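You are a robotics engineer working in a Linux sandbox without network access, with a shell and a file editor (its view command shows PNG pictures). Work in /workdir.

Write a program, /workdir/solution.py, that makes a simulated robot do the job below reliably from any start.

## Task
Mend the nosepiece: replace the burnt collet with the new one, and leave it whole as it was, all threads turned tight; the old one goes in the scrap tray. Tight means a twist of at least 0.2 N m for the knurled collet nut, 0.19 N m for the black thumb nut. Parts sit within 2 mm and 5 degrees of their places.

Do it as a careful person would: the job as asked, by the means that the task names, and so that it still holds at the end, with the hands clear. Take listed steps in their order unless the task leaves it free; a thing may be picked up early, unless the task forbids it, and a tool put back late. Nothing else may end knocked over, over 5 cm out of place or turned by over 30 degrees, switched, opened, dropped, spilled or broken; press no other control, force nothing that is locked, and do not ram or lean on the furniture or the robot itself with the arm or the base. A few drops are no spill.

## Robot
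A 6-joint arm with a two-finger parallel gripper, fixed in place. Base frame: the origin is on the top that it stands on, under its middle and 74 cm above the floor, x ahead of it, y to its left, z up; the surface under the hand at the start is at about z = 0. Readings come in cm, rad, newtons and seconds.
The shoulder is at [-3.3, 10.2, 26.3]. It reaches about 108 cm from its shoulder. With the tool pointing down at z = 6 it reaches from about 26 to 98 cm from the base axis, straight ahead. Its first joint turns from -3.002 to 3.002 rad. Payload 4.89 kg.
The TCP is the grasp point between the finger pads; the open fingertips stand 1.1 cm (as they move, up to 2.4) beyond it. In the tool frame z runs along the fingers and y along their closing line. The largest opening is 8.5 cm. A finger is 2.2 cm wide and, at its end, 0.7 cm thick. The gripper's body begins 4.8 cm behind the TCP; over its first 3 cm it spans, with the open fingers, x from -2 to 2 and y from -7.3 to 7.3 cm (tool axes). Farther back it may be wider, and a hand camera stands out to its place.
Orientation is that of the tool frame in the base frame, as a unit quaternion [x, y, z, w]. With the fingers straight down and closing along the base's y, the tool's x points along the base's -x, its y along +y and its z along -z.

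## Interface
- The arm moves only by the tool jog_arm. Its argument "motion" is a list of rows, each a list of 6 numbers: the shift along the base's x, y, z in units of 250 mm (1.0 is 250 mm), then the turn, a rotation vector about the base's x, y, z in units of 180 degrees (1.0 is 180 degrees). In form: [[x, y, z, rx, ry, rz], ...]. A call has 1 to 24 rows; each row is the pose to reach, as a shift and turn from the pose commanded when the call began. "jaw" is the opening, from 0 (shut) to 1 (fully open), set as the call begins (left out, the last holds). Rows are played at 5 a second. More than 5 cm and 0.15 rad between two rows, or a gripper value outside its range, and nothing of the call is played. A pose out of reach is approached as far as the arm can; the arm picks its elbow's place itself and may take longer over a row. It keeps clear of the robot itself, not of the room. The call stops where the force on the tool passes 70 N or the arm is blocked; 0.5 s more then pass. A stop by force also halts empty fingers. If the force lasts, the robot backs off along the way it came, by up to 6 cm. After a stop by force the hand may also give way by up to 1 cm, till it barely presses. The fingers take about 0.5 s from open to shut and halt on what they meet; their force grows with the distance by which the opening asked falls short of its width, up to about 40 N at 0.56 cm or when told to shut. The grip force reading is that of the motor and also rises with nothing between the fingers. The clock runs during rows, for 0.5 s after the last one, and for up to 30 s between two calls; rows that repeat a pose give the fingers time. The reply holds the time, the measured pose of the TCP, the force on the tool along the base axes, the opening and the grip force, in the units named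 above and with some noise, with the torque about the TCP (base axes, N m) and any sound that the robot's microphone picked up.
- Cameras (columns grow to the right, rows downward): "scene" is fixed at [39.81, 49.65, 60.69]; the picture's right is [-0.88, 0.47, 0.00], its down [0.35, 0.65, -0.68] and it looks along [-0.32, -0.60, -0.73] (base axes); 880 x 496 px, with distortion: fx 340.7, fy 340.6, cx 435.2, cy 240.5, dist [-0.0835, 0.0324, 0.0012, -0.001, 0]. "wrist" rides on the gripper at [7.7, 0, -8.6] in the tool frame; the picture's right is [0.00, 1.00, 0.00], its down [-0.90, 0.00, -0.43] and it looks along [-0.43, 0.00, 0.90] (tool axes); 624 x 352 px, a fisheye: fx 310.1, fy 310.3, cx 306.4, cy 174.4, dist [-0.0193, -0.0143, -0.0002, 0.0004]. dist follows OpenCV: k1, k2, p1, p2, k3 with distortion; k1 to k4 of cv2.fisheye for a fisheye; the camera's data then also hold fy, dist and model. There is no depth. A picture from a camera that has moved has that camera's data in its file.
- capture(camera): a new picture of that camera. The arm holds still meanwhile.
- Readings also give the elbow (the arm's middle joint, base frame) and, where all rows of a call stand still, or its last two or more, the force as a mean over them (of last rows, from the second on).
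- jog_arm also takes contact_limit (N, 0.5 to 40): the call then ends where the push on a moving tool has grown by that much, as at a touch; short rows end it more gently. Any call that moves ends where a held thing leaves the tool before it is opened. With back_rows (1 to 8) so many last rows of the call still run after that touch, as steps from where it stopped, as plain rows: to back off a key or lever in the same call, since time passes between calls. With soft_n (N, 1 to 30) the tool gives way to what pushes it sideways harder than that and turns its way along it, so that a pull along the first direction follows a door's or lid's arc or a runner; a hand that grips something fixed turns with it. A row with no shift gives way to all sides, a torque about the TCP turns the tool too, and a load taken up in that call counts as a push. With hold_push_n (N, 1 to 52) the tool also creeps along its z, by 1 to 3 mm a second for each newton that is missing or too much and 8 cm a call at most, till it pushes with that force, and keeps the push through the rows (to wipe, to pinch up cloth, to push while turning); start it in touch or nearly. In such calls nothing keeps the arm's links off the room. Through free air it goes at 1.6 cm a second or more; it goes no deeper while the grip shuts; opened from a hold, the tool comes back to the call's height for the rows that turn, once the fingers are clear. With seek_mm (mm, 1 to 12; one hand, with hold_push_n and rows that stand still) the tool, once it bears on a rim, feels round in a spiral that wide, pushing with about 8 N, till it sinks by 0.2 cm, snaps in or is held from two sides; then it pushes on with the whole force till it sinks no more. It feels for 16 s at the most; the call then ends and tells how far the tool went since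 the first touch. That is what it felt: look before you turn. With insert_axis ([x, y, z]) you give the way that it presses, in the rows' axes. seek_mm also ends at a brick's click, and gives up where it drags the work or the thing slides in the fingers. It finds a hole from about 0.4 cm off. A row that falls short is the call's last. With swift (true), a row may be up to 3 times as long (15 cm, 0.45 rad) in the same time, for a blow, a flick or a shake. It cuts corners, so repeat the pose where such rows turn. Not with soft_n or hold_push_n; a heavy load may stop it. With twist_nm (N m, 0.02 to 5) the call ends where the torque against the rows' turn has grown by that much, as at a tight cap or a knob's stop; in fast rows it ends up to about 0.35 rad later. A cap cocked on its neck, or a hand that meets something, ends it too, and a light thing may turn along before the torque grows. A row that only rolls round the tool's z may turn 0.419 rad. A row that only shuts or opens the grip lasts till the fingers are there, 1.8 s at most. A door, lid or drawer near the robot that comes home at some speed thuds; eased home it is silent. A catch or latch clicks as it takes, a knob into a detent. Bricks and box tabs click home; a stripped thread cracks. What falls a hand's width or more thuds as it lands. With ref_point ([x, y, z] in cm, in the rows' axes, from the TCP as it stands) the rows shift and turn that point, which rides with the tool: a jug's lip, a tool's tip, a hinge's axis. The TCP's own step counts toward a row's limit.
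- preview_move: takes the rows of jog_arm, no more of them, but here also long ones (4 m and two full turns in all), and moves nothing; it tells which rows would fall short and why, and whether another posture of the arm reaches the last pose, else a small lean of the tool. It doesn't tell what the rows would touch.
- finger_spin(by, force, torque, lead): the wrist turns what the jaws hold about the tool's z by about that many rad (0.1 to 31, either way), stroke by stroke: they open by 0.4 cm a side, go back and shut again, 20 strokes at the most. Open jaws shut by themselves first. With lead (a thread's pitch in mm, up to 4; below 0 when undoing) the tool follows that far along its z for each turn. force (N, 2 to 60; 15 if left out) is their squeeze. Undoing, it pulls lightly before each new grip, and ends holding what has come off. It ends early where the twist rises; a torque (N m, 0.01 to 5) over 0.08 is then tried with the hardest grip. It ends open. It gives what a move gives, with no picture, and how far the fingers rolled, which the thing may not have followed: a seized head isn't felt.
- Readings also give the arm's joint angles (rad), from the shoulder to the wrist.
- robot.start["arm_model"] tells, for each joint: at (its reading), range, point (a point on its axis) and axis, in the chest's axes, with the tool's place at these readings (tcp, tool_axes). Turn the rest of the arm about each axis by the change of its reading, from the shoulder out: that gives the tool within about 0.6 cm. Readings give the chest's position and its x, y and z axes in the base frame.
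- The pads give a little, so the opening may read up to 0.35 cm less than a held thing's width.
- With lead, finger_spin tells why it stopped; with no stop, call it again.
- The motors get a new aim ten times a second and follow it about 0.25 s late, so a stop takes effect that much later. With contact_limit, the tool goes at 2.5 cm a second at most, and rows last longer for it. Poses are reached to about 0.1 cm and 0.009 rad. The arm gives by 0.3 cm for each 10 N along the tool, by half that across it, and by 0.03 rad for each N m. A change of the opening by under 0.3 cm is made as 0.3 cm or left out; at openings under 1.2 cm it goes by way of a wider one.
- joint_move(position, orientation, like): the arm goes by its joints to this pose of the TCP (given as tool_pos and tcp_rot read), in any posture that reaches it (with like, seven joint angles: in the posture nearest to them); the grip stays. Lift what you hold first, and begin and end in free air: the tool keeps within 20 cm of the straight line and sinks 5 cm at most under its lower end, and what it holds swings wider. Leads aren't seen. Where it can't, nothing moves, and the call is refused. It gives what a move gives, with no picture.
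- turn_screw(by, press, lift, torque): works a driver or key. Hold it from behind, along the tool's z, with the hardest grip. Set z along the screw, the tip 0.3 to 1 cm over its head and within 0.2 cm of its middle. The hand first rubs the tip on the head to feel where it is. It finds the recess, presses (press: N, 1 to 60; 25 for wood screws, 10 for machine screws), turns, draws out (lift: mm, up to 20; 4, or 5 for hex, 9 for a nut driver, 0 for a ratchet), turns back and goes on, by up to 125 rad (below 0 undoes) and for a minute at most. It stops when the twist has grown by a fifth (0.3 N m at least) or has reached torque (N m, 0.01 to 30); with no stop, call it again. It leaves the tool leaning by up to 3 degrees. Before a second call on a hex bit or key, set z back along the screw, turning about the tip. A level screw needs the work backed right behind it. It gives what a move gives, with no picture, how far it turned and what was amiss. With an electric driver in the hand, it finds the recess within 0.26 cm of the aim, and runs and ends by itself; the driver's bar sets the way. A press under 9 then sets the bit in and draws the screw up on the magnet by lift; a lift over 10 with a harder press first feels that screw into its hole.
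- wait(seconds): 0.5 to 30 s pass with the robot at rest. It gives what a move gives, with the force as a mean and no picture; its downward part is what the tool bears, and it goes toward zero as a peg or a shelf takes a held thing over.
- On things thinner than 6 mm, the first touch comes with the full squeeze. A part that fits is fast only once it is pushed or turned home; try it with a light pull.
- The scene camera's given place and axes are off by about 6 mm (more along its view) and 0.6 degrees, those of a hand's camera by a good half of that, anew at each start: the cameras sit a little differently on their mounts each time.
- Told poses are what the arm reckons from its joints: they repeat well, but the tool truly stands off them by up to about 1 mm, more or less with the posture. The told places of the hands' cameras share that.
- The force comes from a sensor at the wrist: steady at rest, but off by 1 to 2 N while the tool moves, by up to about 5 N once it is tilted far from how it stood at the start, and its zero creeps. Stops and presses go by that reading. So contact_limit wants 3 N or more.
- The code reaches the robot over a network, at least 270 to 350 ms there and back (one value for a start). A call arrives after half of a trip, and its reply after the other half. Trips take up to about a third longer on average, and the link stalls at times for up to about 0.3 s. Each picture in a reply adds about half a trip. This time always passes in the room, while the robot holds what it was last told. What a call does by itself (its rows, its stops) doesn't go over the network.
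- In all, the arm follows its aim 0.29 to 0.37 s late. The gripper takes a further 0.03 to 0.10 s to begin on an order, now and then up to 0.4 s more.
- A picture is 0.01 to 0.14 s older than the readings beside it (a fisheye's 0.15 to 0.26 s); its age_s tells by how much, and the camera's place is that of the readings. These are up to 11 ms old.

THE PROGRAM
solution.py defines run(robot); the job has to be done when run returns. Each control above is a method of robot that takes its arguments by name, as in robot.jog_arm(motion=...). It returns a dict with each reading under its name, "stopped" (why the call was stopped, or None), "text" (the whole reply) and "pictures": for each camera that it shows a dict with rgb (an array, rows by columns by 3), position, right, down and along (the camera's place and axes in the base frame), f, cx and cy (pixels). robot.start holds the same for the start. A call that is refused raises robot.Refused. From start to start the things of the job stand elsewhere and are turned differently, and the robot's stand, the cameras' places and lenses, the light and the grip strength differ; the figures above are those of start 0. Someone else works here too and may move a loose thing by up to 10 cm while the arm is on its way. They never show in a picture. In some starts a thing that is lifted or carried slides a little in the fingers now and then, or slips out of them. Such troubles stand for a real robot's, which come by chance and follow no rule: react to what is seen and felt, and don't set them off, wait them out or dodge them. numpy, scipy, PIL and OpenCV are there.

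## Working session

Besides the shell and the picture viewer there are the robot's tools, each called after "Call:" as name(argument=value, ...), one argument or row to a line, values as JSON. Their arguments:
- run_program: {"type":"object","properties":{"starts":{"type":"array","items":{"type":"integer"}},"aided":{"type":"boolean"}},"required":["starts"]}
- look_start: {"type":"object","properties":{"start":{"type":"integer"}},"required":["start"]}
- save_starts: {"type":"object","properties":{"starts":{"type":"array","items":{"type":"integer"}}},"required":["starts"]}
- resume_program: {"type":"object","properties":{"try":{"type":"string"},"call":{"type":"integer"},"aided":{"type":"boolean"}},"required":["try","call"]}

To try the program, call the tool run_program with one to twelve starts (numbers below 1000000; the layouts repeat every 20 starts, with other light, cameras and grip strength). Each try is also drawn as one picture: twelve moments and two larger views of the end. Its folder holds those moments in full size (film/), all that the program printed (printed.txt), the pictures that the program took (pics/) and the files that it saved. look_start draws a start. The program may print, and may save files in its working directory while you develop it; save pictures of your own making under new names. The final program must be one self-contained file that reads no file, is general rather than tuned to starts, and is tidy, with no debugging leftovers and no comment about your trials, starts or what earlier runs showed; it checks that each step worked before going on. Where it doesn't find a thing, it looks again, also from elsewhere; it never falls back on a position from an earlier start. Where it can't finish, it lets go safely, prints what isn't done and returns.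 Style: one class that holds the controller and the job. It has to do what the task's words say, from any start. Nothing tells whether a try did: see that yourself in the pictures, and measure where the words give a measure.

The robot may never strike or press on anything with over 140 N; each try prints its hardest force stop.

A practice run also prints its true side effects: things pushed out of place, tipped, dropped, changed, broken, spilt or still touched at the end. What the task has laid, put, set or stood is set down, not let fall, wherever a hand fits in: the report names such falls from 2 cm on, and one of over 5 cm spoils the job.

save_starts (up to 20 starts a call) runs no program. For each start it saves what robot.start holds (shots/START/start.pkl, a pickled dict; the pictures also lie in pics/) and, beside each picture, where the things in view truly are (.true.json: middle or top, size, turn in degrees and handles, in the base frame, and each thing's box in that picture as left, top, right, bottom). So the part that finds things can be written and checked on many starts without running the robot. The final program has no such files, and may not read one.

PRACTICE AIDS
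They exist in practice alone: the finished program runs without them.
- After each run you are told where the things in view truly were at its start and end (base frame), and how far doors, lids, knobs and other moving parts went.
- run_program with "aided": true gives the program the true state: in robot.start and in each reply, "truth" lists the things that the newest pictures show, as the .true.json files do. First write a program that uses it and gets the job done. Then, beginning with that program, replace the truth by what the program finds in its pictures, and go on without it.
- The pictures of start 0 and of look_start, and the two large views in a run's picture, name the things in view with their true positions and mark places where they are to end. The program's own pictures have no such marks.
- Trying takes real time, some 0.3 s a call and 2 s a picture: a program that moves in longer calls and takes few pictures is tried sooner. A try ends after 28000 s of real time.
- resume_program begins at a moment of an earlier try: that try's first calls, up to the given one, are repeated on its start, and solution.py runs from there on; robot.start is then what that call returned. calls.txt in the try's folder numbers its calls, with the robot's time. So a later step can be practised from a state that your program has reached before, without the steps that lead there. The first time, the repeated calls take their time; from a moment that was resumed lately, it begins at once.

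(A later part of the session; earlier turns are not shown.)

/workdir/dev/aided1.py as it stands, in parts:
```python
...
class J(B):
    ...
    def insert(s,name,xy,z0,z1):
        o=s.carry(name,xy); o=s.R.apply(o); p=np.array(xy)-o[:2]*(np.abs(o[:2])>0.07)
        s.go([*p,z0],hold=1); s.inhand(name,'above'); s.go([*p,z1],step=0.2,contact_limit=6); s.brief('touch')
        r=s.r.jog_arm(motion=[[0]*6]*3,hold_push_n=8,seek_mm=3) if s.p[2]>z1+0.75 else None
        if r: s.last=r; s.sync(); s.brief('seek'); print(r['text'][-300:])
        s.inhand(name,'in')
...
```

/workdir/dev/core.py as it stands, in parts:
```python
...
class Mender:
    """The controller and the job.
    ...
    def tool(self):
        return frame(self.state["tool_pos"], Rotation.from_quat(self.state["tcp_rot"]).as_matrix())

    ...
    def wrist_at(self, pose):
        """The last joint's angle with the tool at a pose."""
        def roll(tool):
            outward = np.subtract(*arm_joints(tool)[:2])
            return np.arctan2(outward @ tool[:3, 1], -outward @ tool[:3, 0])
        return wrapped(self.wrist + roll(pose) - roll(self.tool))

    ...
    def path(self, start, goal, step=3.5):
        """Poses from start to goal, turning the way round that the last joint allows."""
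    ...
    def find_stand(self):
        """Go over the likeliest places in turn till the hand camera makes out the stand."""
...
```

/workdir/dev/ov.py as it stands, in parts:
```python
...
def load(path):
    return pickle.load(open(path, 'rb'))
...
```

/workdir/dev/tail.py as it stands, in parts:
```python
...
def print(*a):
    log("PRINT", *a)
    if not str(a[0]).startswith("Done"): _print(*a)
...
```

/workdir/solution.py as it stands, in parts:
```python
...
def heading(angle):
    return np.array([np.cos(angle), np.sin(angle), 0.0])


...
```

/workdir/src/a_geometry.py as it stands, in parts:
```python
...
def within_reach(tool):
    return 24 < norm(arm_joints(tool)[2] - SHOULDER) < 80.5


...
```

Call:
run_program(
  starts=[1012,1013,1014,1015,1016,1017,1018,1019,1020,1021,1022,1023],
)

```text
start 1012: the program ran to its end; ended at 4 s after 3 calls; force stops 0; side effects: none; picture: runs/044_start1012/film.png
truly, at the start (base frame, cm): new collet middle [31.6, -78.2, 2.0], turned -111.0 degrees; aluminium foot middle [20.0, -75.0, 7.5], turned 90.0 degrees; knurled collet nut middle [20.0, -75.0, 5.1], turned 90.0 degrees; black thumb nut middle [20.0, -79.8, 8.6], turned 90.0 degrees; black thumb nut middle [20.0, -70.2, 8.6], turned 90.0 degrees; burnt collet middle [20.0, -75.0, 5.6], turned 90.0 degrees; gun scrap top [6.3, -58.5, 0.4], turned 83.0 degrees; leaflet middle [-1.4, -98.0, 13.3], turned 80.0 degrees; pencil middle [-22.0, -51.0, 0.4], turned 102.0 degrees
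truly, at the end (base frame, cm): new collet middle [31.6, -78.2, 2.0], turned -111.0 degrees; aluminium foot middle [20.0, -75.0, 7.5], turned 90.0 degrees; knurled collet nut middle [20.0, -75.0, 5.1], turned 90.0 degrees; black thumb nut middle [20.0, -79.8, 8.6], turned 90.0 degrees; black thumb nut middle [20.0, -70.2, 8.6], turned 90.0 degrees; burnt collet middle [20.0, -75.0, 5.6], turned 90.0 degrees; gun scrap top [6.3, -58.5, 0.4], turned 83.0 degrees; leaflet middle [-1.4, -98.0, 13.3], turned 80.0 degrees; pencil middle [-22.0, -51.0, 0.4], turned 102.0 degrees; scrap tray middle [6.3, -58.5, 1.5], turned 83.0 degrees
Stopped: the arm did not get there (out of reach). Not done: take the left thumb nut off; take the right thumb nut off; take the foot off; take the collet nut off; put the burnt collet in the scrap tray; put the new collet in; screw the collet nut on; put the foot on; screw the left thumb nut on; screw the right thumb nut on; see that the burnt collet is still in the tray.

start 1013: the program ran to its end; ended at 1358 s after 648 calls; force stops 0; side effects: none; picture: runs/044_start1013/film.png
truly, at the start (base frame, cm): new collet middle [65.8, -0.3, 2.0], turned 90.0 degrees; aluminium foot middle [80.0, -5.0, 7.6], turned 0.0 degrees; knurled collet nut middle [80.0, -5.0, 5.1], turned 0.0 degrees; black thumb nut middle [75.2, -5.0, 8.6], turned 0.0 degrees; black thumb nut middle [84.8, -5.0, 8.6], turned 0.0 degrees; gun scrap top [95.7, 8.7, 0.4], turned -7.0 degrees
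truly, at the end (base frame, cm): new collet middle [80.0, -5.0, 5.6], turned 104.0 degrees; aluminium foot middle [80.1, -5.0, 7.5], turned -1.0 degrees; knurled collet nut middle [80.0, -5.0, 5.1], turned 180.0 degrees; black thumb nut middle [75.2, -5.0, 8.6], turned -4.0 degrees; black thumb nut middle [84.8, -5.0, 8.6], turned -4.0 degrees; burnt collet middle [95.7, 8.8, 2.4], turned 1.0 degrees; gun scrap top [95.7, 8.7, 0.4], turned -7.0 degrees; scrap tray middle [95.7, 8.7, 1.5], turned -7.0 degrees; white collet holder middle [100.0, -7.0, 1.1], turned 0.0 degrees; pencil middle [104.0, 37.0, 0.4], turned 12.0 degrees; leaflet middle [60.8, 19.1, 13.3], turned -8.0 degrees
Done: take the left thumb nut off.
Done: take the right thumb nut off.
Done: take the foot off.
Done: take the collet nut off.
Done: put the burnt collet in the scrap tray.
Done: put the new collet in.
Done: screw the collet nut on.
Done: put the foot on.
Done: screw the left thumb nut on.
Done: screw the right thumb nut on.
Done: see that the burnt collet is still in the tray.

start 1014: the program ran to its end; ended at 1503 s after 711 calls; force stops 0; side effects: none; picture: runs/044_start1014/film.png
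truly, at the start (base frame, cm): new collet middle [55.0, 16.5, 2.0], turned 110.0 degrees; aluminium foot middle [75.0, 0.0, 7.6], turned -180.0 degrees; knurled collet nut middle [75.0, 0.0, 5.1], turned -180.0 degrees; black thumb nut middle [79.8, 0.0, 8.6], turned -180.0 degrees; black thumb nut middle [70.2, 0.0, 8.6], turned -180.0 degrees; gun scrap top [53.7, -13.8, 0.4], turned -175.0 degrees; white collet holder middle [55.0, 2.0, 1.1], turned 180.0 degrees
truly, at the end (base frame, cm): aluminium foot middle [75.1, 0.0, 7.5], turned 179.0 degrees; knurled collet nut middle [75.0, 0.0, 5.1], turned 2.0 degrees; black thumb nut middle [79.8, 0.0, 8.6], turned 172.0 degrees; black thumb nut middle [70.2, 0.0, 8.6], turned -12.0 degrees; burnt collet middle [53.9, -13.8, 2.4], turned 150.0 degrees; gun scrap top [53.7, -13.8, 0.4], turned -175.0 degrees; scrap tray middle [53.7, -13.8, 1.5], turned -175.0 degrees; white collet holder middle [55.0, 2.0, 1.1], turned 180.0 degrees; pencil middle [51.0, -42.0, 0.4], turned -168.0 degrees; two-way radio middle [28.0, -39.0, 9.3], turned -168.0 degrees
Done: take the left thumb nut off.
Done: take the right thumb nut off.
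Done: take the foot off.
Done: take the collet nut off.
Done: put the burnt collet in the scrap tray.
Done: put the new collet in.
Done: screw the collet nut on.
Done: put the foot on.
Done: screw the left thumb nut on.
Trying again: the right thumb nut slipped out of the fingers.
Done: screw the right thumb nut on.
Done: see that the burnt collet is still in the tray.

start 1015: the program ran to its end; ended at 1280 s after 606 calls; force stops 0; side effects: none; picture: runs/044_start1015/film.png
truly, at the start (base frame, cm): new collet middle [62.9, 14.2, 2.0], turned -145.0 degrees; aluminium foot middle [75.0, 10.0, 7.6], turned -180.0 degrees; knurled collet nut middle [75.0, 10.0, 5.1], turned -180.0 degrees; black thumb nut middle [79.8, 10.0, 8.6], turned -180.0 degrees; black thumb nut middle [70.2, 10.0, 8.6], turned -180.0 degrees; gun scrap top [50.6, -1.4, 0.4], turned -151.0 degrees; white collet holder middle [55.0, 12.0, 1.1], turned 180.0 degrees; scrap tray middle [50.6, -1.4, 1.5], turned -151.0 degrees
truly, at the end (base frame, cm): aluminium foot middle [74.9, 10.0, 7.5], turned 179.0 degrees; knurled collet nut middle [75.0, 10.0, 5.1], turned 3.0 degrees; black thumb nut middle [79.8, 10.0, 8.6], turned 171.0 degrees; black thumb nut middle [70.2, 10.0, 8.6], turned 143.0 degrees; burnt collet middle [50.5, -1.5, 2.4], turned 165.0 degrees; gun scrap top [50.6, -1.4, 0.4], turned -151.0 degrees; scrap tray middle [50.6, -1.4, 1.5], turned -151.0 degrees; white collet holder middle [55.0, 12.0, 1.1], turned 180.0 degrees; pencil middle [51.0, -32.0, 0.4], turned -168.0 degrees; two-way radio middle [28.0, -29.0, 9.3], turned -168.0 degrees; leaflet middle [89.6, -10.8, 13.3], turned -161.0 degrees
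Done: take the left thumb nut off.
Done: take the right thumb nut off.
Done: take the foot off.
Done: take the collet nut off.
Done: put the burnt collet in the scrap tray.
Done: put the new collet in.
Done: screw the collet nut on.
Done: put the foot on.
Done: screw the left thumb nut on.
Done: screw the right thumb nut on.
Done: see that the burnt collet is still in the tray.

start 1016: the program ran to its end; ended at 1312 s after 608 calls; force stops 0; side effects: none; picture: runs/044_start1016/film.png
truly, at the start (base frame, cm): new collet middle [76.8, 11.6, 2.0], turned 18.0 degrees; aluminium foot middle [75.0, 5.0, 7.6], turned -180.0 degrees; knurled collet nut middle [75.0, 5.0, 5.1], turned -180.0 degrees; black thumb nut middle [79.8, 5.0, 8.6], turned -180.0 degrees; black thumb nut middle [70.2, 5.0, 8.6], turned -180.0 degrees; gun scrap top [51.6, -10.8, 0.4], turned -162.0 degrees; white collet holder middle [55.0, 7.0, 1.1], turned -180.0 degrees; scrap tray middle [51.6, -10.8, 1.5], turned -162.0 degrees; two-way radio middle [28.0, -34.0, 9.3], turned -168.0 degrees
truly, at the end (base frame, cm): aluminium foot middle [75.0, 5.1, 7.5], turned 180.0 degrees; knurled collet nut middle [75.0, 5.0, 5.1], turned -15.0 degrees; black thumb nut middle [79.8, 5.0, 8.6], turned 169.0 degrees; black thumb nut middle [70.2, 5.0, 8.6], turned 173.0 degrees; burnt collet middle [51.9, -10.9, 2.4], turned 150.0 degrees; gun scrap top [51.6, -10.8, 0.4], turned -162.0 degrees; scrap tray middle [51.6, -10.8, 1.5], turned -162.0 degrees; white collet holder middle [55.0, 7.0, 1.1], turned -180.0 degrees; pencil middle [51.0, -37.0, 0.4], turned -168.0 degrees; two-way radio middle [28.0, -34.0, 9.3], turned -168.0 degrees
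Done: take the left thumb nut off.
Done: take the right thumb nut off.
Done: take the foot off.
Done: take the collet nut off.
Done: put the burnt collet in the scrap tray.
Done: put the new collet in.
Done: screw the collet nut on.
Done: put the foot on.
Done: screw the left thumb nut on.
Done: screw the right thumb nut on.
Done: see that the burnt collet is still in the tray.

start 1017: the program ran to its end; ended at 1 s after 1 calls; force stops 0; side effects: none; picture: runs/044_start1017/film.png
truly, at the start (base frame, cm): new collet middle [29.0, -58.5, 2.0], turned -82.0 degrees; aluminium foot middle [19.9, -75.0, 7.5], turned 90.0 degrees; knurled collet nut middle [19.9, -75.0, 5.1], turned 90.0 degrees; black thumb nut middle [19.9, -79.8, 8.6], turned 90.0 degrees; black thumb nut middle [19.9, -70.2, 8.6], turned 90.0 degrees; burnt collet middle [19.9, -75.0, 5.6], turned 90.0 degrees; gun scrap top [4.5, -58.8, 0.4], turned 61.0 degrees; two-way radio middle [-19.1, -28.0, 9.2], turned 102.0 degrees; pencil middle [-22.1, -51.0, 0.4], turned 102.0 degrees
truly, at the end (base frame, cm): new collet middle [29.0, -58.5, 2.0], turned -82.0 degrees; aluminium foot middle [19.9, -75.0, 7.5], turned 90.0 degrees; knurled collet nut middle [19.9, -75.0, 5.1], turned 90.0 degrees; black thumb nut middle [19.9, -79.8, 8.6], turned 90.0 degrees; black thumb nut middle [19.9, -70.2, 8.6], turned 90.0 degrees; burnt collet middle [19.9, -75.0, 5.6], turned 90.0 degrees; gun scrap top [4.5, -58.8, 0.4], turned 61.0 degrees; two-way radio middle [-19.1, -28.0, 9.2], turned 102.0 degrees; pencil middle [-22.1, -51.0, 0.4], turned 102.0 degrees
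Stopped: the arm stands bent over backwards, with no safe way round the robot's post. Not done: take the left thumb nut off; take the right thumb nut off; take the foot off; take the collet nut off; put the burnt collet in the scrap tray; put the new collet in; screw the collet nut on; put the foot on; screw the left thumb nut on; screw the right thumb nut on; see that the burnt collet is still in the tray.

start 1018: the program ran to its end; ended at 1340 s after 614 calls; force stops 0; side effects: none; picture: runs/044_start1018/film.png
truly, at the start (base frame, cm): new collet middle [66.4, 19.3, 2.0], turned 167.0 degrees; aluminium foot middle [75.0, 0.0, 7.6], turned -180.0 degrees; knurled collet nut middle [75.0, 0.0, 5.1], turned -180.0 degrees; black thumb nut middle [79.8, 0.0, 8.6], turned -180.0 degrees; black thumb nut middle [70.2, 0.0, 8.6], turned -180.0 degrees; gun scrap top [52.0, -14.3, 0.4], turned -163.0 degrees; white collet holder middle [55.0, 2.0, 1.1], turned 180.0 degrees; scrap tray middle [52.0, -14.3, 1.5], turned -163.0 degrees; leaflet middle [84.0, -23.3, 13.3], turned 165.0 degrees
truly, at the end (base frame, cm): aluminium foot middle [75.1, 0.0, 7.5], turned 180.0 degrees; knurled collet nut middle [75.0, 0.0, 5.1], turned 2.0 degrees; black thumb nut middle [79.8, 0.0, 8.6], turned 177.0 degrees; black thumb nut middle [70.2, 0.0, 8.6], turned 180.0 degrees; burnt collet middle [52.0, -14.4, 2.4], turned 150.0 degrees; gun scrap top [52.0, -14.3, 0.4], turned -163.0 degrees; scrap tray middle [52.0, -14.3, 1.5], turned -163.0 degrees; white collet holder middle [55.0, 2.0, 1.1], turned 180.0 degrees; pencil middle [51.0, -42.0, 0.4], turned -168.0 degrees; leaflet middle [84.0, -23.3, 13.3], turned 165.0 degrees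; two-way radio middle [28.0, -39.0, 9.3], turned -168.0 degrees
Done: take the left thumb nut off.
Done: take the right thumb nut off.
Done: take the foot off.
Done: take the collet nut off.
Done: put the burnt collet in the scrap tray.
Done: put the new collet in.
Done: screw the collet nut on.
Done: put the foot on.
Done: screw the left thumb nut on.
Done: screw the right thumb nut on.
Done: see that the burnt collet is still in the tray.

start 1019: the program ran to its end; ended at 1389 s after 657 calls; force stops 0; side effects: none; picture: runs/044_start1019/film.png
truly, at the start (base frame, cm): new collet middle [81.9, 25.7, 2.0], turned 18.0 degrees; aluminium foot middle [75.0, 10.0, 7.6], turned -180.0 degrees; knurled collet nut middle [75.0, 10.0, 5.1], turned -180.0 degrees; black thumb nut middle [79.8, 10.0, 8.6], turned -180.0 degrees; black thumb nut middle [70.2, 10.0, 8.6], turned -180.0 degrees; gun scrap top [51.1, -1.4, 0.4], turned 153.0 degrees; white collet holder middle [55.0, 12.0, 1.1], turned 180.0 degrees; scrap tray middle [51.1, -1.4, 1.5], turned 153.0 degrees
truly, at the end (base frame, cm): aluminium foot middle [75.0, 10.0, 7.5], turned 179.0 degrees; knurled collet nut middle [75.0, 10.0, 5.1], turned 4.0 degrees; black thumb nut middle [79.8, 10.0, 8.6], turned 173.0 degrees; black thumb nut middle [70.2, 10.0, 8.6], turned 147.0 degrees; burnt collet middle [51.1, -1.5, 2.4], turned 165.0 degrees; gun scrap top [51.1, -1.4, 0.4], turned 153.0 degrees; scrap tray middle [51.1, -1.4, 1.5], turned 153.0 degrees; white collet holder middle [55.0, 12.0, 1.1], turned 180.0 degrees; pencil middle [51.0, -32.0, 0.4], turned -168.0 degrees; two-way radio middle [28.0, -29.0, 9.3], turned -168.0 degrees; leaflet middle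 [86.6, -22.9, 13.3], turned 177.0 degrees
Done: take the left thumb nut off.
Done: take the right thumb nut off.
Done: take the foot off.
Done: take the collet nut off.
Done: put the burnt collet in the scrap tray.
Done: put the new collet in.
Done: screw the collet nut on.
Done: put the foot on.
Done: screw the left thumb nut on.
Trying again: the right thumb nut slipped out of the fingers.
Done: screw the right thumb nut on.
Done: see that the burnt collet is still in the tray.

start 1020: the program ran to its end; ended at 1508 s after 699 calls; force stops 0; side effects: none; picture: runs/044_start1020/film.png
truly, at the start (base frame, cm): new collet middle [73.3, 19.8, 2.0], turned 127.0 degrees; aluminium foot middle [75.0, 10.0, 7.6], turned -180.0 degrees; knurled collet nut middle [75.0, 10.0, 5.1], turned -180.0 degrees; black thumb nut middle [79.8, 10.0, 8.6], turned -180.0 degrees; black thumb nut middle [70.2, 10.0, 8.6], turned -180.0 degrees; gun scrap top [51.2, -3.4, 0.4], turned -152.0 degrees; pencil middle [51.0, -32.0, 0.4], turned -168.0 degrees; scrap tray middle [51.2, -3.4, 1.5], turned -152.0 degrees; two-way radio middle [28.0, -29.0, 9.3], turned -168.0 degrees
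truly, at the end (base frame, cm): aluminium foot middle [75.1, 10.0, 7.5], turned 180.0 degrees; knurled collet nut middle [75.0, 10.0, 5.1], turned 37.0 degrees; black thumb nut middle [79.8, 10.0, 8.6], turned 178.0 degrees; black thumb nut middle [70.2, 10.0, 8.6], turned 169.0 degrees; burnt collet middle [51.1, -3.4, 2.4], turned 163.0 degrees; gun scrap top [51.2, -3.4, 0.4], turned -152.0 degrees; scrap tray middle [51.2, -3.4, 1.5], turned -152.0 degrees; white collet holder middle [55.0, 12.0, 1.1], turned -180.0 degrees; pencil middle [51.0, -32.0, 0.4], turned -168.0 degrees; two-way radio middle [28.0, -29.0, 9.3], turned -168.0 degrees
Done: take the left thumb nut off.
Done: take the right thumb nut off.
Done: take the foot off.
Done: take the collet nut off.
Done: put the burnt collet in the scrap tray.
Done: put the new collet in.
Trying again: the collet nut slipped out of the fingers.
Trying again: the collet nut slipped out of the fingers.
Done: screw the collet nut on.
Done: put the foot on.
Done: screw the left thumb nut on.
Done: screw the right thumb nut on.
Done: see that the burnt collet is still in the tray.

start 1021: the program ran to its end; ended at 5 s after 3 calls; force stops 0; side effects: none; picture: runs/044_start1021/film.png
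truly, at the start (base frame, cm): new collet middle [10.8, -67.2, 2.0], turned -130.0 degrees; aluminium foot middle [20.0, -75.0, 7.5], turned 90.0 degrees; knurled collet nut middle [20.0, -75.0, 5.1], turned 90.0 degrees; black thumb nut middle [20.0, -79.8, 8.6], turned 90.0 degrees; black thumb nut middle [20.0, -70.2, 8.6], turned 90.0 degrees; burnt collet middle [20.0, -75.0, 5.6], turned 90.0 degrees; gun scrap top [11.5, -55.2, 0.4], turned 91.0 degrees; white collet holder middle [22.0, -55.0, 1.1], turned 90.0 degrees; scrap tray middle [11.5, -55.2, 1.5], turned 91.0 degrees
truly, at the end (base frame, cm): new collet middle [10.8, -67.2, 2.0], turned -130.0 degrees; aluminium foot middle [20.0, -75.0, 7.5], turned 90.0 degrees; knurled collet nut middle [20.0, -75.0, 5.1], turned 90.0 degrees; black thumb nut middle [20.0, -79.8, 8.6], turned 90.0 degrees; black thumb nut middle [20.0, -70.2, 8.6], turned 90.0 degrees; burnt collet middle [20.0, -75.0, 5.6], turned 90.0 degrees; gun scrap top [11.5, -55.2, 0.4], turned 91.0 degrees; scrap tray middle [11.5, -55.2, 1.5], turned 91.0 degrees; two-way radio middle [-19.0, -28.0, 9.2], turned 102.0 degrees; white collet holder middle [22.0, -55.0, 1.1], turned 90.0 degrees; pencil middle [-22.0, -51.0, 0.4], turned 102.0 degrees
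Stopped: the arm did not get there (out of reach). Not done: take the left thumb nut off; take the right thumb nut off; take the foot off; take the collet nut off; put the burnt collet in the scrap tray; put the new collet in; screw the collet nut on; put the foot on; screw the left thumb nut on; screw the right thumb nut on; see that the burnt collet is still in the tray.

start 1022: the program ran to its end; ended at 1393 s after 667 calls; force stops 0; side effects: none; picture: runs/044_start1022/film.png
truly, at the start (base frame, cm): new collet middle [64.0, 4.5, 2.0], turned -108.0 degrees; aluminium foot middle [80.0, -5.0, 7.6], turned 0.0 degrees; knurled collet nut middle [80.0, -5.0, 5.1], turned 0.0 degrees; black thumb nut middle [75.2, -5.0, 8.6], turned 0.0 degrees; black thumb nut middle [84.8, -5.0, 8.6], turned 0.0 degrees; gun scrap top [96.3, 14.6, 0.4], turned -9.0 degrees; leaflet middle [57.1, 20.2, 13.3], turned -6.0 degrees
truly, at the end (base frame, cm): new collet middle [80.0, -5.0, 5.6], turned -94.0 degrees; aluminium foot middle [80.0, -5.1, 7.5], turned 0.0 degrees; knurled collet nut middle [80.0, -5.0, 5.1], turned 163.0 degrees; black thumb nut middle [75.2, -5.0, 8.6], turned -2.0 degrees; black thumb nut middle [84.8, -5.0, 8.6], turned -4.0 degrees; burnt collet middle [96.1, 14.7, 2.4], turned 45.0 degrees; gun scrap top [96.3, 14.6, 0.4], turned -9.0 degrees; scrap tray middle [96.3, 14.6, 1.5], turned -9.0 degrees; white collet holder middle [100.0, -7.0, 1.1], turned 0.0 degrees; pencil middle [104.0, 37.0, 0.4], turned 12.0 degrees; leaflet middle [57.1, 20.2, 13.3], turned -6.0 degrees; two-way radio middle [127.0, 34.0, 9.3], turned 12.0 degrees
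Trying again: the left thumb nut slipped out of the fingers.
Done: take the left thumb nut off.
Done: take the right thumb nut off.
Done: take the foot off.
Done: take the collet nut off.
Done: put the burnt collet in the scrap tray.
Done: put the new collet in.
Done: screw the collet nut on.
Done: put the foot on.
Done: screw the left thumb nut on.
Done: screw the right thumb nut on.
Done: see that the burnt collet is still in the tray.

start 1023: the program ran to its end; ended at 1555 s after 733 calls; force stops 0; side effects: none; picture: runs/044_start1023/film.png
truly, at the start (base frame, cm): new collet middle [75.3, 15.3, 2.0], turned -63.0 degrees; aluminium foot middle [75.0, 5.0, 7.6], turned -180.0 degrees; knurled collet nut middle [75.0, 5.0, 5.1], turned -180.0 degrees; black thumb nut middle [79.8, 5.0, 8.6], turned -180.0 degrees; black thumb nut middle [70.2, 5.0, 8.6], turned -180.0 degrees; gun scrap top [58.2, -14.5, 0.4], turned -165.0 degrees
truly, at the end (base frame, cm): aluminium foot middle [75.0, 5.1, 7.5], turned 180.0 degrees; knurled collet nut middle [75.0, 5.0, 5.1], turned 0.0 degrees; black thumb nut middle [79.8, 5.0, 8.6], turned -114.0 degrees; black thumb nut middle [70.2, 5.0, 8.6], turned 174.0 degrees; burnt collet middle [58.2, -14.6, 2.4], turned 150.0 degrees; gun scrap top [58.2, -14.5, 0.4], turned -165.0 degrees; scrap tray middle [58.2, -14.5, 1.5], turned -165.0 degrees; pencil middle [51.0, -37.0, 0.4], turned -168.0 degrees; white collet holder middle [55.0, 7.0, 1.1], turned 180.0 degrees; two-way radio middle [28.0, -34.0, 9.3], turned -168.0 degrees; leaflet middle [96.5, -20.5, 13.3], turned 165.0 degrees
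Done: take the left thumb nut off.
Done: take the right thumb nut off.
Done: take the foot off.
Done: take the collet nut off.
Done: put the burnt collet in the scrap tray.
Done: put the new collet in.
Done: screw the collet nut on.
Done: put the foot on.
Trying again: the left thumb nut slipped out of the fingers.
Trying again: the left thumb nut slipped out of the fingers.
Done: screw the left thumb nut on.
Done: screw the right thumb nut on.
Done: see that the burnt collet is still in the tray.
```

```bash
cd /workdir && for s in 1012 1017 1021; do echo == $s; ls runs/044_start$s runs/044_start$s/pics runs/044_start$s/film; cut -c1-700 runs/044_start$s/calls.txt; done; ls shots | tr '\n' ' '; ls dev
```

```text
== 1012
runs/044_start1012:
calls.txt
film
film.png
pics
printed.txt
solution.py

runs/044_start1012/film:
00_0s.png
01_0s.png
02_0s.png
03_0s.png
04_0s.png
05_0s.png
06_4s.png
07_4s.png
08_4s.png
09_4s.png
10_4s.png
11_4s.png

runs/044_start1012/pics:
000_scene.json
000_scene.png
000_wrist.json
000_wrist.png
1 1.2 s jog_arm
2 2.5 s jog_arm
3 3.6 s jog_arm
== 1017
runs/044_start1017:
calls.txt
film
film.png
pics
printed.txt
solution.py

runs/044_start1017/film:
00_0s.png
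01_0s.png
02_0s.png
03_0s.png
04_0s.png
05_0s.png
06_1s.png
07_1s.png
08_1s.png
09_1s.png
10_1s.png
11_1s.png

runs/044_start1017/pics:
000_scene.json
000_scene.png
000_wrist.json
000_wrist.png
1 1.1 s jog_arm
== 1021
runs/044_start1021:
calls.txt
film
film.png
pics
printed.txt
solution.py

runs/044_start1021/film:
00_0s.png
01_0s.png
02_0s.png
03_0s.png
04_0s.png
05_0s.png
06_5s.png
07_5s.png
08_5s.png
09_5s.png
10_5s.png
11_5s.png

runs/044_start1021/pics:
000_scene.json
000_scene.png
000_wrist.json
000_wrist.png
1 1.3 s jog_arm
2 3.8 s jog_arm
3 5.0 s jog_arm
0 1 10 11 112 117 12 13 132 137 14 15 152 157 16 17 172 177 18 19 192 197 2 200 201 202 203 204 205 206 207 208 209 210 211 212 213 214 215 216 217 218 219 220 221 222 223 224 225 226 227 228 229 230 231 232 233 234 235 236 237 238 239 240 241 242 243 244 245 246 247 248 249 250 251 252 253 254 255 256 257 258 259 260 261 262 263 264 265 266 267 268 269 270 271 272 273 274 275 276 277 278 279 297 3 300 301 302 303 304 305 306 307 308 309 310 311 312 313 314 315 316 317 318 319 32 321 326 331 332 334 336 337 341 346 351 352 354 356 357 361 366 37 371 372 374 376 377 381 386 391 392 394 396 397 4 401 406 411 412 414 416 417 421 426 431 432 434 436 5 52 57 6 7 72 77 8 9 92 97 aided1.py
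base.py
build.sh
cal.pkl
camlib.py
cols.pkl
cols.py
core.py
dims.py
final_v1.py
geo.py
handviz.py
logs.py
ov.py
sets.py
sheet.py
t1.py
tail.py
vis.py
x_drop.py
x_full.py
x_probe.py
x_recover.py
x_survey.py
```

View /workdir/runs/044_start1012/film.png

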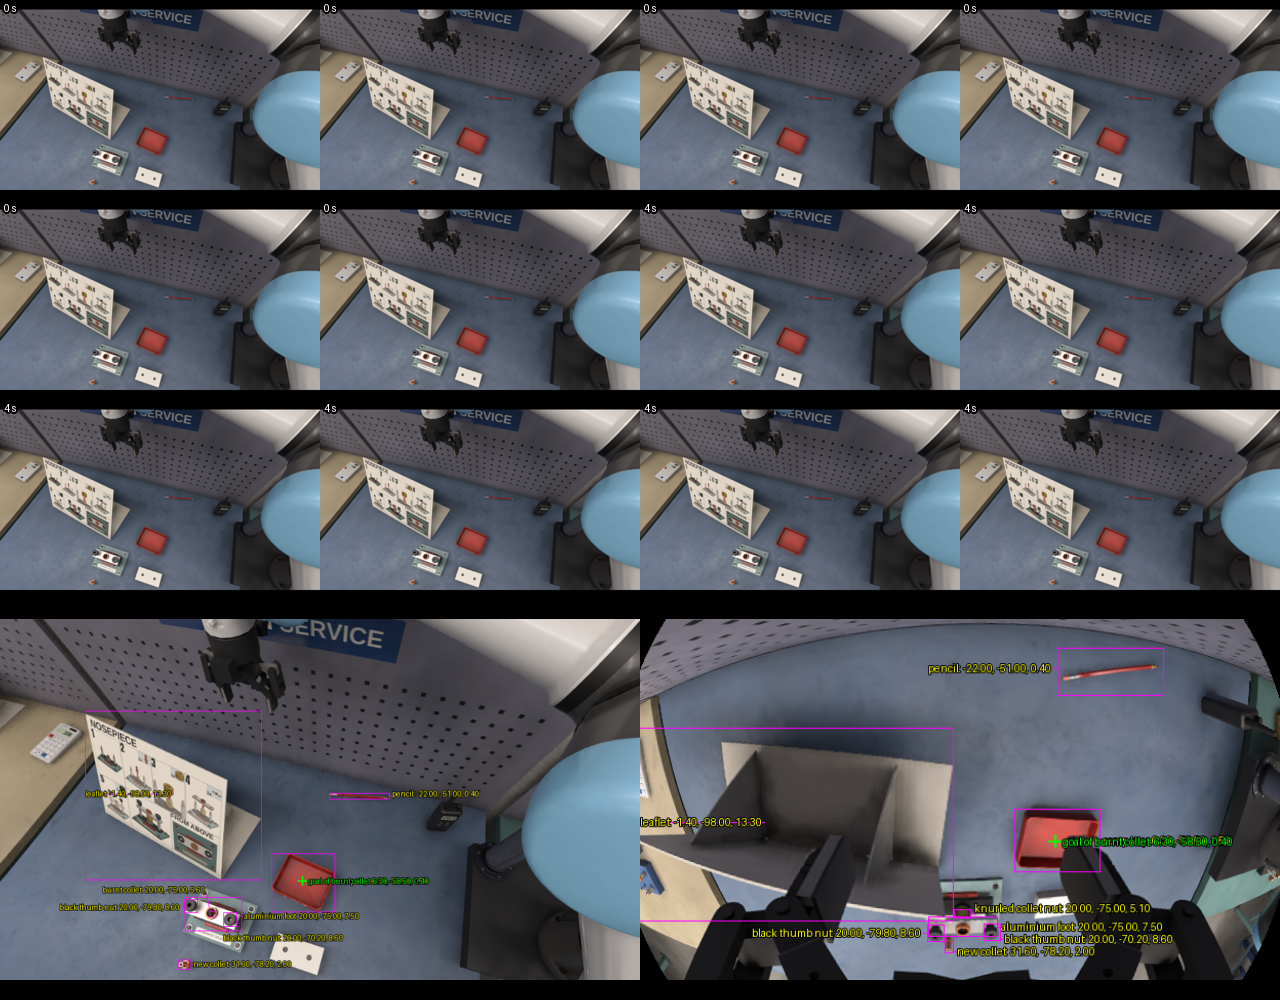

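Call:
save_starts(
  starts=[1012,1017,1021,1001],
)

```text
shots/1012: start.pkl, pics/000_scene.true.json, pics/000_wrist.true.json
shots/1017: start.pkl, pics/000_scene.true.json, pics/000_wrist.true.json
shots/1021: start.pkl, pics/000_scene.true.json, pics/000_wrist.true.json
shots/1001: start.pkl, pics/000_scene.true.json, pics/000_wrist.true.json
```

```bash
cd /workdir && python3 - <<'EOF'
import pickle,glob,os,numpy as np,json
import solution as S
np.set_printoptions(precision=2,suppress=True,linewidth=200)
rows=[]
for d in sorted(glob.glob('shots/*'),key=lambda p:int(p.split('/')[1])):
    n=int(d.split('/')[1])
    if n%20 not in (1,12,17): continue
    s=pickle.load(open(d+'/start.pkl','rb'))
    q=np.array(s['joint angles']); p=np.array(s['tool_pos'])
    back=S.heading(q[0])@(p-S.SHOULDER)<0
    print(n,n%20,p,q,'elbow',np.array(s['elbow']),'BACK' if back else '')
s=pickle.load(open('shots/1012/start.pkl','rb'))
print(s.keys()); print(s['arm_model']); print(s['text'])
EOF
```

```text
1 1 [ 11.53 -46.14  30.83] [-1.74 -0.05  0.    1.98  1.93  1.57 -1.74] elbow [ 7.09  2.09 68.69] 
12 12 [  9.5  -46.99  35.22] [-1.78 -0.07  0.    1.88  1.81  1.57 -1.78] elbow [ 7.3   2.73 68.72] 
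17 17 [ 20.49 -38.76  36.83] [-1.54 -0.22  0.    1.97  1.74  1.57 -1.54] elbow [ 6.4   9.49 67.7 ] 
32 12 [-11.14 -37.19  38.17] [ 1.48 -1.63  0.    1.47 -0.16  1.57  1.48] elbow [  1.09 -42.2   23.69] BACK
37 17 [ 18.56 -59.22  28.  ] [-1.58  0.3   0.    1.65  1.95  1.57 -1.58] elbow [  6.51 -12.7   66.9 ] 
52 12 [ 48.34 -30.75  35.49] [-0.89  0.06  0.    1.74  1.8   1.57 -0.89] elbow [ 8.01 -1.51 68.7 ] 
57 17 [  5.77 -42.99  35.84] [-1.89 -0.18  0.    1.96  1.78  1.57 -1.89] elbow [ 9.11  6.9  68.09] 
72 12 [ 43.49 -25.34  35.56] [-0.89 -0.12  0.    1.92  1.8   1.57 -0.9 ] elbow [ 3.39  4.3  68.49] 
77 17 [59.47 -4.45 34.9 ] [-0.34  0.09  0.    1.72  1.82  1.57 -0.34] elbow [ 9.88 -0.61 68.6 ] 
92 12 [  1.57 -60.89  31.91] [-1.86  0.28  0.    1.57  1.85  1.57 -1.86] elbow [  3.2  -11.6   67.11] 
97 17 [ 42.79 -39.81  34.86] [-1.07  0.1   0.    1.71  1.82  1.57 -1.07] elbow [ 8.7  -3.59 68.6 ] 
112 12 [-15.03 -76.1   38.21] [-2.01  0.75  0.    0.7   1.44  1.57 -2.01] elbow [ -5.7  -26.5   57.49] 
117 17 [-12.9  -36.58  38.2 ] [ 1.43 -1.63  0.    1.46 -0.17  1.57  1.43] elbow [ -0.79 -41.9   23.7 ] BACK
132 12 [-12.2  -36.84  38.21] [ 1.45 -1.63  0.    1.47 -0.16  1.57  1.45] elbow [ -0.1 -42.   23.7] BACK
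137 17 [ 46.83 -40.21  32.75] [-1.01  0.19  0.    1.66  1.86  1.57 -1.01] elbow [10.9 -6.6 68. ] 
152 12 [ 53.08 -30.7   30.82] [-0.82  0.18  0.    1.73  1.91  1.57 -0.82] elbow [11.71 -5.1  68.1 ] 
157 17 [ 36.05 -29.91  33.31] [-1.1  -0.18  0.    2.02  1.85  1.57 -1.1 ] elbow [ 3.21  6.99 68.1 ] 
172 12 [ -2.31 -56.02  27.62] [-1.96  0.22  0.    1.77  1.99  1.57 -1.96] elbow [ 3.22 -8.8  67.8 ] 
177 17 [59.45 -4.44 34.91] [-0.34  0.09  0.    1.72  1.81  1.57 -0.34] elbow [ 9.9  -0.59 68.6 ] 
192 12 [ 26.8  -47.2   35.38] [-1.42  0.04  0.    1.77  1.81  1.57 -1.42] elbow [ 7.02 -1.6  68.8 ] 
197 17 [ -1.   -63.48  35.41] [-1.89  0.33  0.    1.42  1.75  1.57 -1.89] elbow [  2.29 -13.4   66.51] 
201 1 [ 32.42 -46.25  31.46] [-1.31  0.11  0.    1.8   1.91  1.57 -1.31] elbow [ 7.88 -4.2  68.6 ] 
212 12 [  9.91 -52.92  32.6 ] [-1.75  0.09  0.    1.78  1.88  1.57 -1.75] elbow [ 6.01 -4.   68.59] 
217 17 [ 19.11 -45.84  30.88] [-1.58 -0.02  0.    1.95  1.93  1.57 -1.58] elbow [ 6.68  0.9  68.81] 
221 1 [-11.54 -37.06  38.21] [ 1.46 -1.63  0.    1.47 -0.16  1.57  1.46] elbow [  0.7  -42.09  23.7 ] BACK
232 12 [ 46.52 -44.66  27.15] [-1.06  0.31  0.    1.67  1.97  1.57 -1.06] elbow [ 12.8  -10.81  66.82] 
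237 17 [ 30.06 -37.23  31.05] [-1.3  -0.11  0.    2.03  1.92  1.57 -1.3 ] elbow [ 5.49  4.68 68.49] 
241 1 [ 14.1  -55.44  34.05] [-1.67  0.15  0.    1.68  1.83  1.57 -1.67] elbow [ 6.1  -6.52 68.31] 
252 12 [ 16.11 -48.37  32.93] [-1.64  0.    0.    1.87  1.87  1.57 -1.64] elbow [ 6.7  -0.19 68.81] 
257 17 [ 52.41 -31.73  33.61] [-0.84  0.16  0.    1.68  1.84  1.57 -0.84] elbow [11.01 -4.6  68.19] 
261 1 [59.06 -5.63 34.89] [-0.36  0.09  0.    1.73  1.82  1.57 -0.36] elbow [ 9.7 -0.6 68.6] 
272 12 [ 28.38 -34.86  33.55] [-1.33 -0.2   0.    2.04  1.83  1.57 -1.33] elbow [ 4.61  8.6  67.91] 
277 17 [ 10.28 -53.54  31.79] [-1.74  0.12  0.    1.78  1.89  1.57 -1.74] elbow [ 5.81 -4.9  68.51] 
297 17 [ 28.07 -34.18  31.72] [-1.33 -0.21  0.    2.09  1.88  1.57 -1.33] elbow [ 4.61  8.82 67.88] 
301 1 [ 13.04 -51.72  29.38] [-1.7   0.1   0.    1.86  1.96  1.57 -1.7 ] elbow [ 6.22 -4.29 68.6 ] 
312 12 [  4.1  -46.68  33.66] [-1.9  -0.07  0.    1.92  1.85  1.57 -1.9 ] elbow [ 7.6   2.49 68.72] 
317 17 [ 12.25 -46.22  37.75] [-1.73 -0.09  0.    1.83  1.74  1.57 -1.73] elbow [ 7.32  3.79 68.59] 
321 1 [59.05 -5.6  34.89] [-0.36  0.09  0.    1.73  1.82  1.57 -0.36] elbow [ 9.6  -0.63 68.62] 
332 12 [ 17.06 -55.66  36.52] [-1.61  0.16  0.    1.61  1.76  1.57 -1.61] elbow [ 6.41 -6.69 68.29] 
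337 17 [ 16.68 -60.42  31.73] [-1.62  0.29  0.    1.56  1.85  1.57 -1.62] elbow [  6.09 -12.29  67.  ] 
341 1 [ 15.61 -45.04  27.58] [-1.66 -0.03  0.    2.05  2.02  1.57 -1.66] elbow [ 6.8   1.19 68.81] 
352 12 [ 22.39 -49.99  27.53] [-1.51  0.13  0.    1.88  2.01  1.57 -1.51] elbow [ 7.01 -5.4  68.49] 
357 17 [-10.43 -76.87  35.54] [-1.95  0.73  0.    0.8   1.53  1.57 -1.95] elbow [ -3.9 -26.5  58. ] 
361 1 [ 42.34 -44.31  30.07] [-1.12  0.21  0.    1.71  1.92  1.57 -1.12] elbow [10.51 -7.71 67.79] 
372 12 [59.44 -4.49 34.94] [-0.34  0.09  0.    1.72  1.81  1.57 -0.34] elbow [ 9.9  -0.6  68.61] 
377 17 [ 29.78 -31.54  28.36] [-1.27 -0.21  0.    2.18  1.97  1.57 -1.27] elbow [ 4.    8.69 67.88] 
381 1 [ 39.78 -34.67  32.94] [-1.08 -0.02  0.    1.89  1.87  1.57 -1.08] elbow [ 6.19  1.1  68.8 ] 
392 12 [ 46.55 -37.16  30.09] [-0.99  0.16  0.    1.77  1.94  1.57 -0.99] elbow [10.3  -5.2  68.28] 
397 17 [ 32.6  -36.08  30.54] [-1.24 -0.09  0.    2.02  1.93  1.57 -1.24] elbow [ 5.41  3.9  68.6 ] 
401 1 [-11.29 -76.77  32.31] [-1.96  0.73  0.    0.88  1.61  1.57 -1.96] elbow [ -4.2  -26.4   57.99] 
412 12 [ 24.29 -57.68  33.65] [-1.49  0.26  0.    1.55  1.81  1.57 -1.49] elbow [  7.59 -10.89  67.39] 
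417 17 [59.46 -4.38 34.85] [-0.34  0.09  0.    1.72  1.81  1.57 -0.34] elbow [ 9.89 -0.59 68.61] 
421 1 [ 33.4  -48.16  36.51] [-1.3   0.13  0.    1.64  1.77  1.57 -1.3 ] elbow [ 8.12 -5.01 68.48] 
432 12 [59.43 -4.53 34.89] [-0.34  0.09  0.    1.72  1.81  1.57 -0.34] elbow [ 9.91 -0.59 68.59] 
1001 1 [  5.79 -44.38  37.31] [-1.88 -0.15  0.    1.89  1.75  1.57 -1.88] elbow [ 8.6   5.79 68.32] 
1012 12 [-15.77 -75.97  35.96] [-2.02  0.74  0.    0.76  1.51  1.57 -2.02] elbow [ -5.88 -26.2   57.57] 
1017 17 [ -9.04 -37.7   38.27] [ 1.53 -1.63  0.    1.48 -0.15  1.57  1.53] elbow [  3.4  -42.4   23.69] BACK
1021 1 [ 18.51 -55.44  35.41] [-1.59  0.17  0.    1.63  1.79  1.57 -1.59] elbow [ 6.61 -7.   68.19] 
dict_keys(['stopped', 'text', 'clock', 'tool_pos', 'tcp_rot', 'contact_force', 'wrist_torque', 'gripper_width', 'grip_force', 'joint angles', 'elbow', 'chest position', 'chest axes', 'pictures', 'arm_model'])
{'at': [-2.02022, 0.74316, 0.0, 0.76184, 1.50552, 1.57115, -2.02109], 'range': [[-2.96706, 2.96706], [-1.65806, 1.95477], [0.0, 0.0], [0.03491, 2.86234], [-1.15192, 4.76475], [-2.96706, 2.96706], [-3.05433, 3.05433]], 'point': [[6.0, 0.0, 0.0], [18.43, -5.99, 0.0], [18.43, -5.99, 0.0], [-5.86, -26.2, 31.3], [-22.85, -61.43, 33.88], [-11.41, -66.95, 33.88], [-15.76, -75.96, 23.88]], 'axis': [[0.0, 0.0, 1.0], [0.9007, -0.4344, 0.0], [0.0, 0.0, 0.0], [0.9007, -0.4344, 0.0], [-0.9007, 0.4344, 0.0], [0.4344, 0.9007, -0.0006], [-0.0005, -0.0004, -1.0]], 'slides': [False, False, False, False, False, False, False], 'tcp': [-15.77, -75.97, 9.68], 'tool_axes': [[-1.0, -0.0009, 0.0005], [-0.0009, 1.0, -0.0004], [-0.0005, -0.0004, -1.0]]}
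clock: 0.0
tool_pos: [-15.77, -75.97, 35.96]
tcp_rot: [-0.001, 1.0, 0.0, 0.0]
contact_force: [0.0, 0.0, 0.0]
wrist_torque: [0.0, 0.0, 0.0]
gripper_width: 8.52
grip_force: 0.1
joint angles: [-2.019, 0.744, 0.0, 0.763, 1.506, 1.571, -2.021]
elbow: [-5.88, -26.2, 57.57]
chest position: [0.01, 0.01, 26.3]
chest axes: [[1.0, 0.0, 0.0], [0.0, 1.0, 0.0], [0.0, 0.0, 1.0]]
```

```bash
cd /workdir && cat > dev/first_move.py <<'EOF'
import pickle,sys,numpy as np,importlib
sys.path.insert(0,'/workdir'); sys.path.insert(0,'/workdir/dev')
np.set_printoptions(precision=2,suppress=True,linewidth=200)
class Stop(Exception): pass
class R:
    Refused=type('Refused',(Exception,),{})
    def __init__(s,st): s.start=st
def first(S,n):
    st=pickle.load(open(f'/workdir/shots/{n}/start.pkl','rb'))
    m=S.Mender(R(st)); goals=[]
    def move(*g):
        goals.append(g[-1])
        if len(goals)==2: raise Stop
    m.move=move
    try: m.find_stand()
    except Stop: pass
    return m,goals[-1]
if __name__=='__main__':
  for name in ('solution','final_v1'):
    S=importlib.import_module(name)
    for n in sys.argv[1:]:
        m,g=first(S,n)
        print(name,n,'from',m.tool[:3,3],'wrist',round(m.wrist,2),'to',g[:3,3],'wrist',round(m.wrist_at(g),2),'rows',len(m.path(m.tool,g)),S.within_reach(g))
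EOF
python3 dev/first_move.py 1012 1021 112 401 1001; grep -n "def stand_evidence" -A28 src/b_vision.py; grep -n "def bench_colour" -A16 src/b_vision.py
```

```text
solution 1012 from [-15.77 -75.97  35.96] wrist -2.02 to [-28.76   8.66  36.  ] wrist 0.0 rows 27 True
solution 1021 from [ 18.51 -55.44  35.41] wrist -1.59 to [-77.04  -4.41  36.  ] wrist 0.0 rows 31 True
solution 112 from [-15.03 -76.1   38.21] wrist -2.01 to [-30.22  18.13  36.  ] wrist -0.0 rows 29 True
solution 401 from [-11.29 -76.77  32.31] wrist -1.96 to [ 19.97 -70.    36.  ] wrist 0.0 rows 12 True
solution 1001 from [  5.79 -44.38  37.31] wrist -1.88 to [ 19.96 -71.    36.  ] wrist 0.0 rows 12 True
final_v1 1012 from [-15.77 -75.97  35.96] wrist -2.02 to [-28.76   8.66  36.  ] wrist 0.0 rows 27 True
final_v1 1021 from [ 18.51 -55.44  35.41] wrist -1.59 to [-77.04  -4.41  36.  ] wrist 0.0 rows 31 True
final_v1 112 from [-15.03 -76.1   38.21] wrist -2.01 to [-30.22  18.13  36.  ] wrist -0.0 rows 29 True
final_v1 401 from [-11.29 -76.77  32.31] wrist -1.96 to [ 19.97 -70.    36.  ] wrist 0.0 rows 12 True
final_v1 1001 from [  5.79 -44.38  37.31] wrist -1.88 to [ 19.96 -71.    36.  ] wrist 0.0 rows 12 True
223:def stand_evidence(view, grid):
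224-    """Where, on a grid of 1 cm, a view shows a teal plate with red on it and bench all round, else wide bench."""
225-    teal, red, bench = (sample(paint_map(view, paint), project(view, grid)) for paint in ("teal", "red", "bench"))
226-    around = (cv2.blur(bench, (31, 31)) * 31 ** 2 - cv2.blur(bench, (19, 19)) * 19 ** 2) / (31 ** 2 - 19 ** 2)
227-    plate = cv2.blur(teal, (13, 13)).clip(0, 0.4) * (0.3 + ramp(cv2.blur(red, (9, 9)), 0, 0.04))
228-    return plate * around ** 2 + 0.04 * cv2.blur(bench, (51, 51))
229-
230-
86:def bench_colour(picture, mount, centre, span, share):
87-    """The colour of the bluest share of the ground that a picture shows round a centre."""
88-    view = make_view(picture, mount, BENCH_COLOUR)
89-    colours = sample(view.colour, project(view, ground_grid(centre, span, span / 60))).reshape(-1, 3)
90-    colours = colours[colours.min(1) > 45]
91-    if len(colours) < 50:
92-        return BENCH_COLOUR * 150
93-    blueness = colours[:, 2] / colours[:, 0]
94-    return np.median(colours[blueness >= np.quantile(blueness, 1 - share)], 0)
95-
96-
97-def ground_plan(views, paint, grid):
98-    """How well all views that show a grid point agree that it has the paint."""
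99-    logs, count = 0, 0
100-    for view in views:
101-        pixels = project(view, grid)
102-        seen = sample(view.clear, pixels)
```

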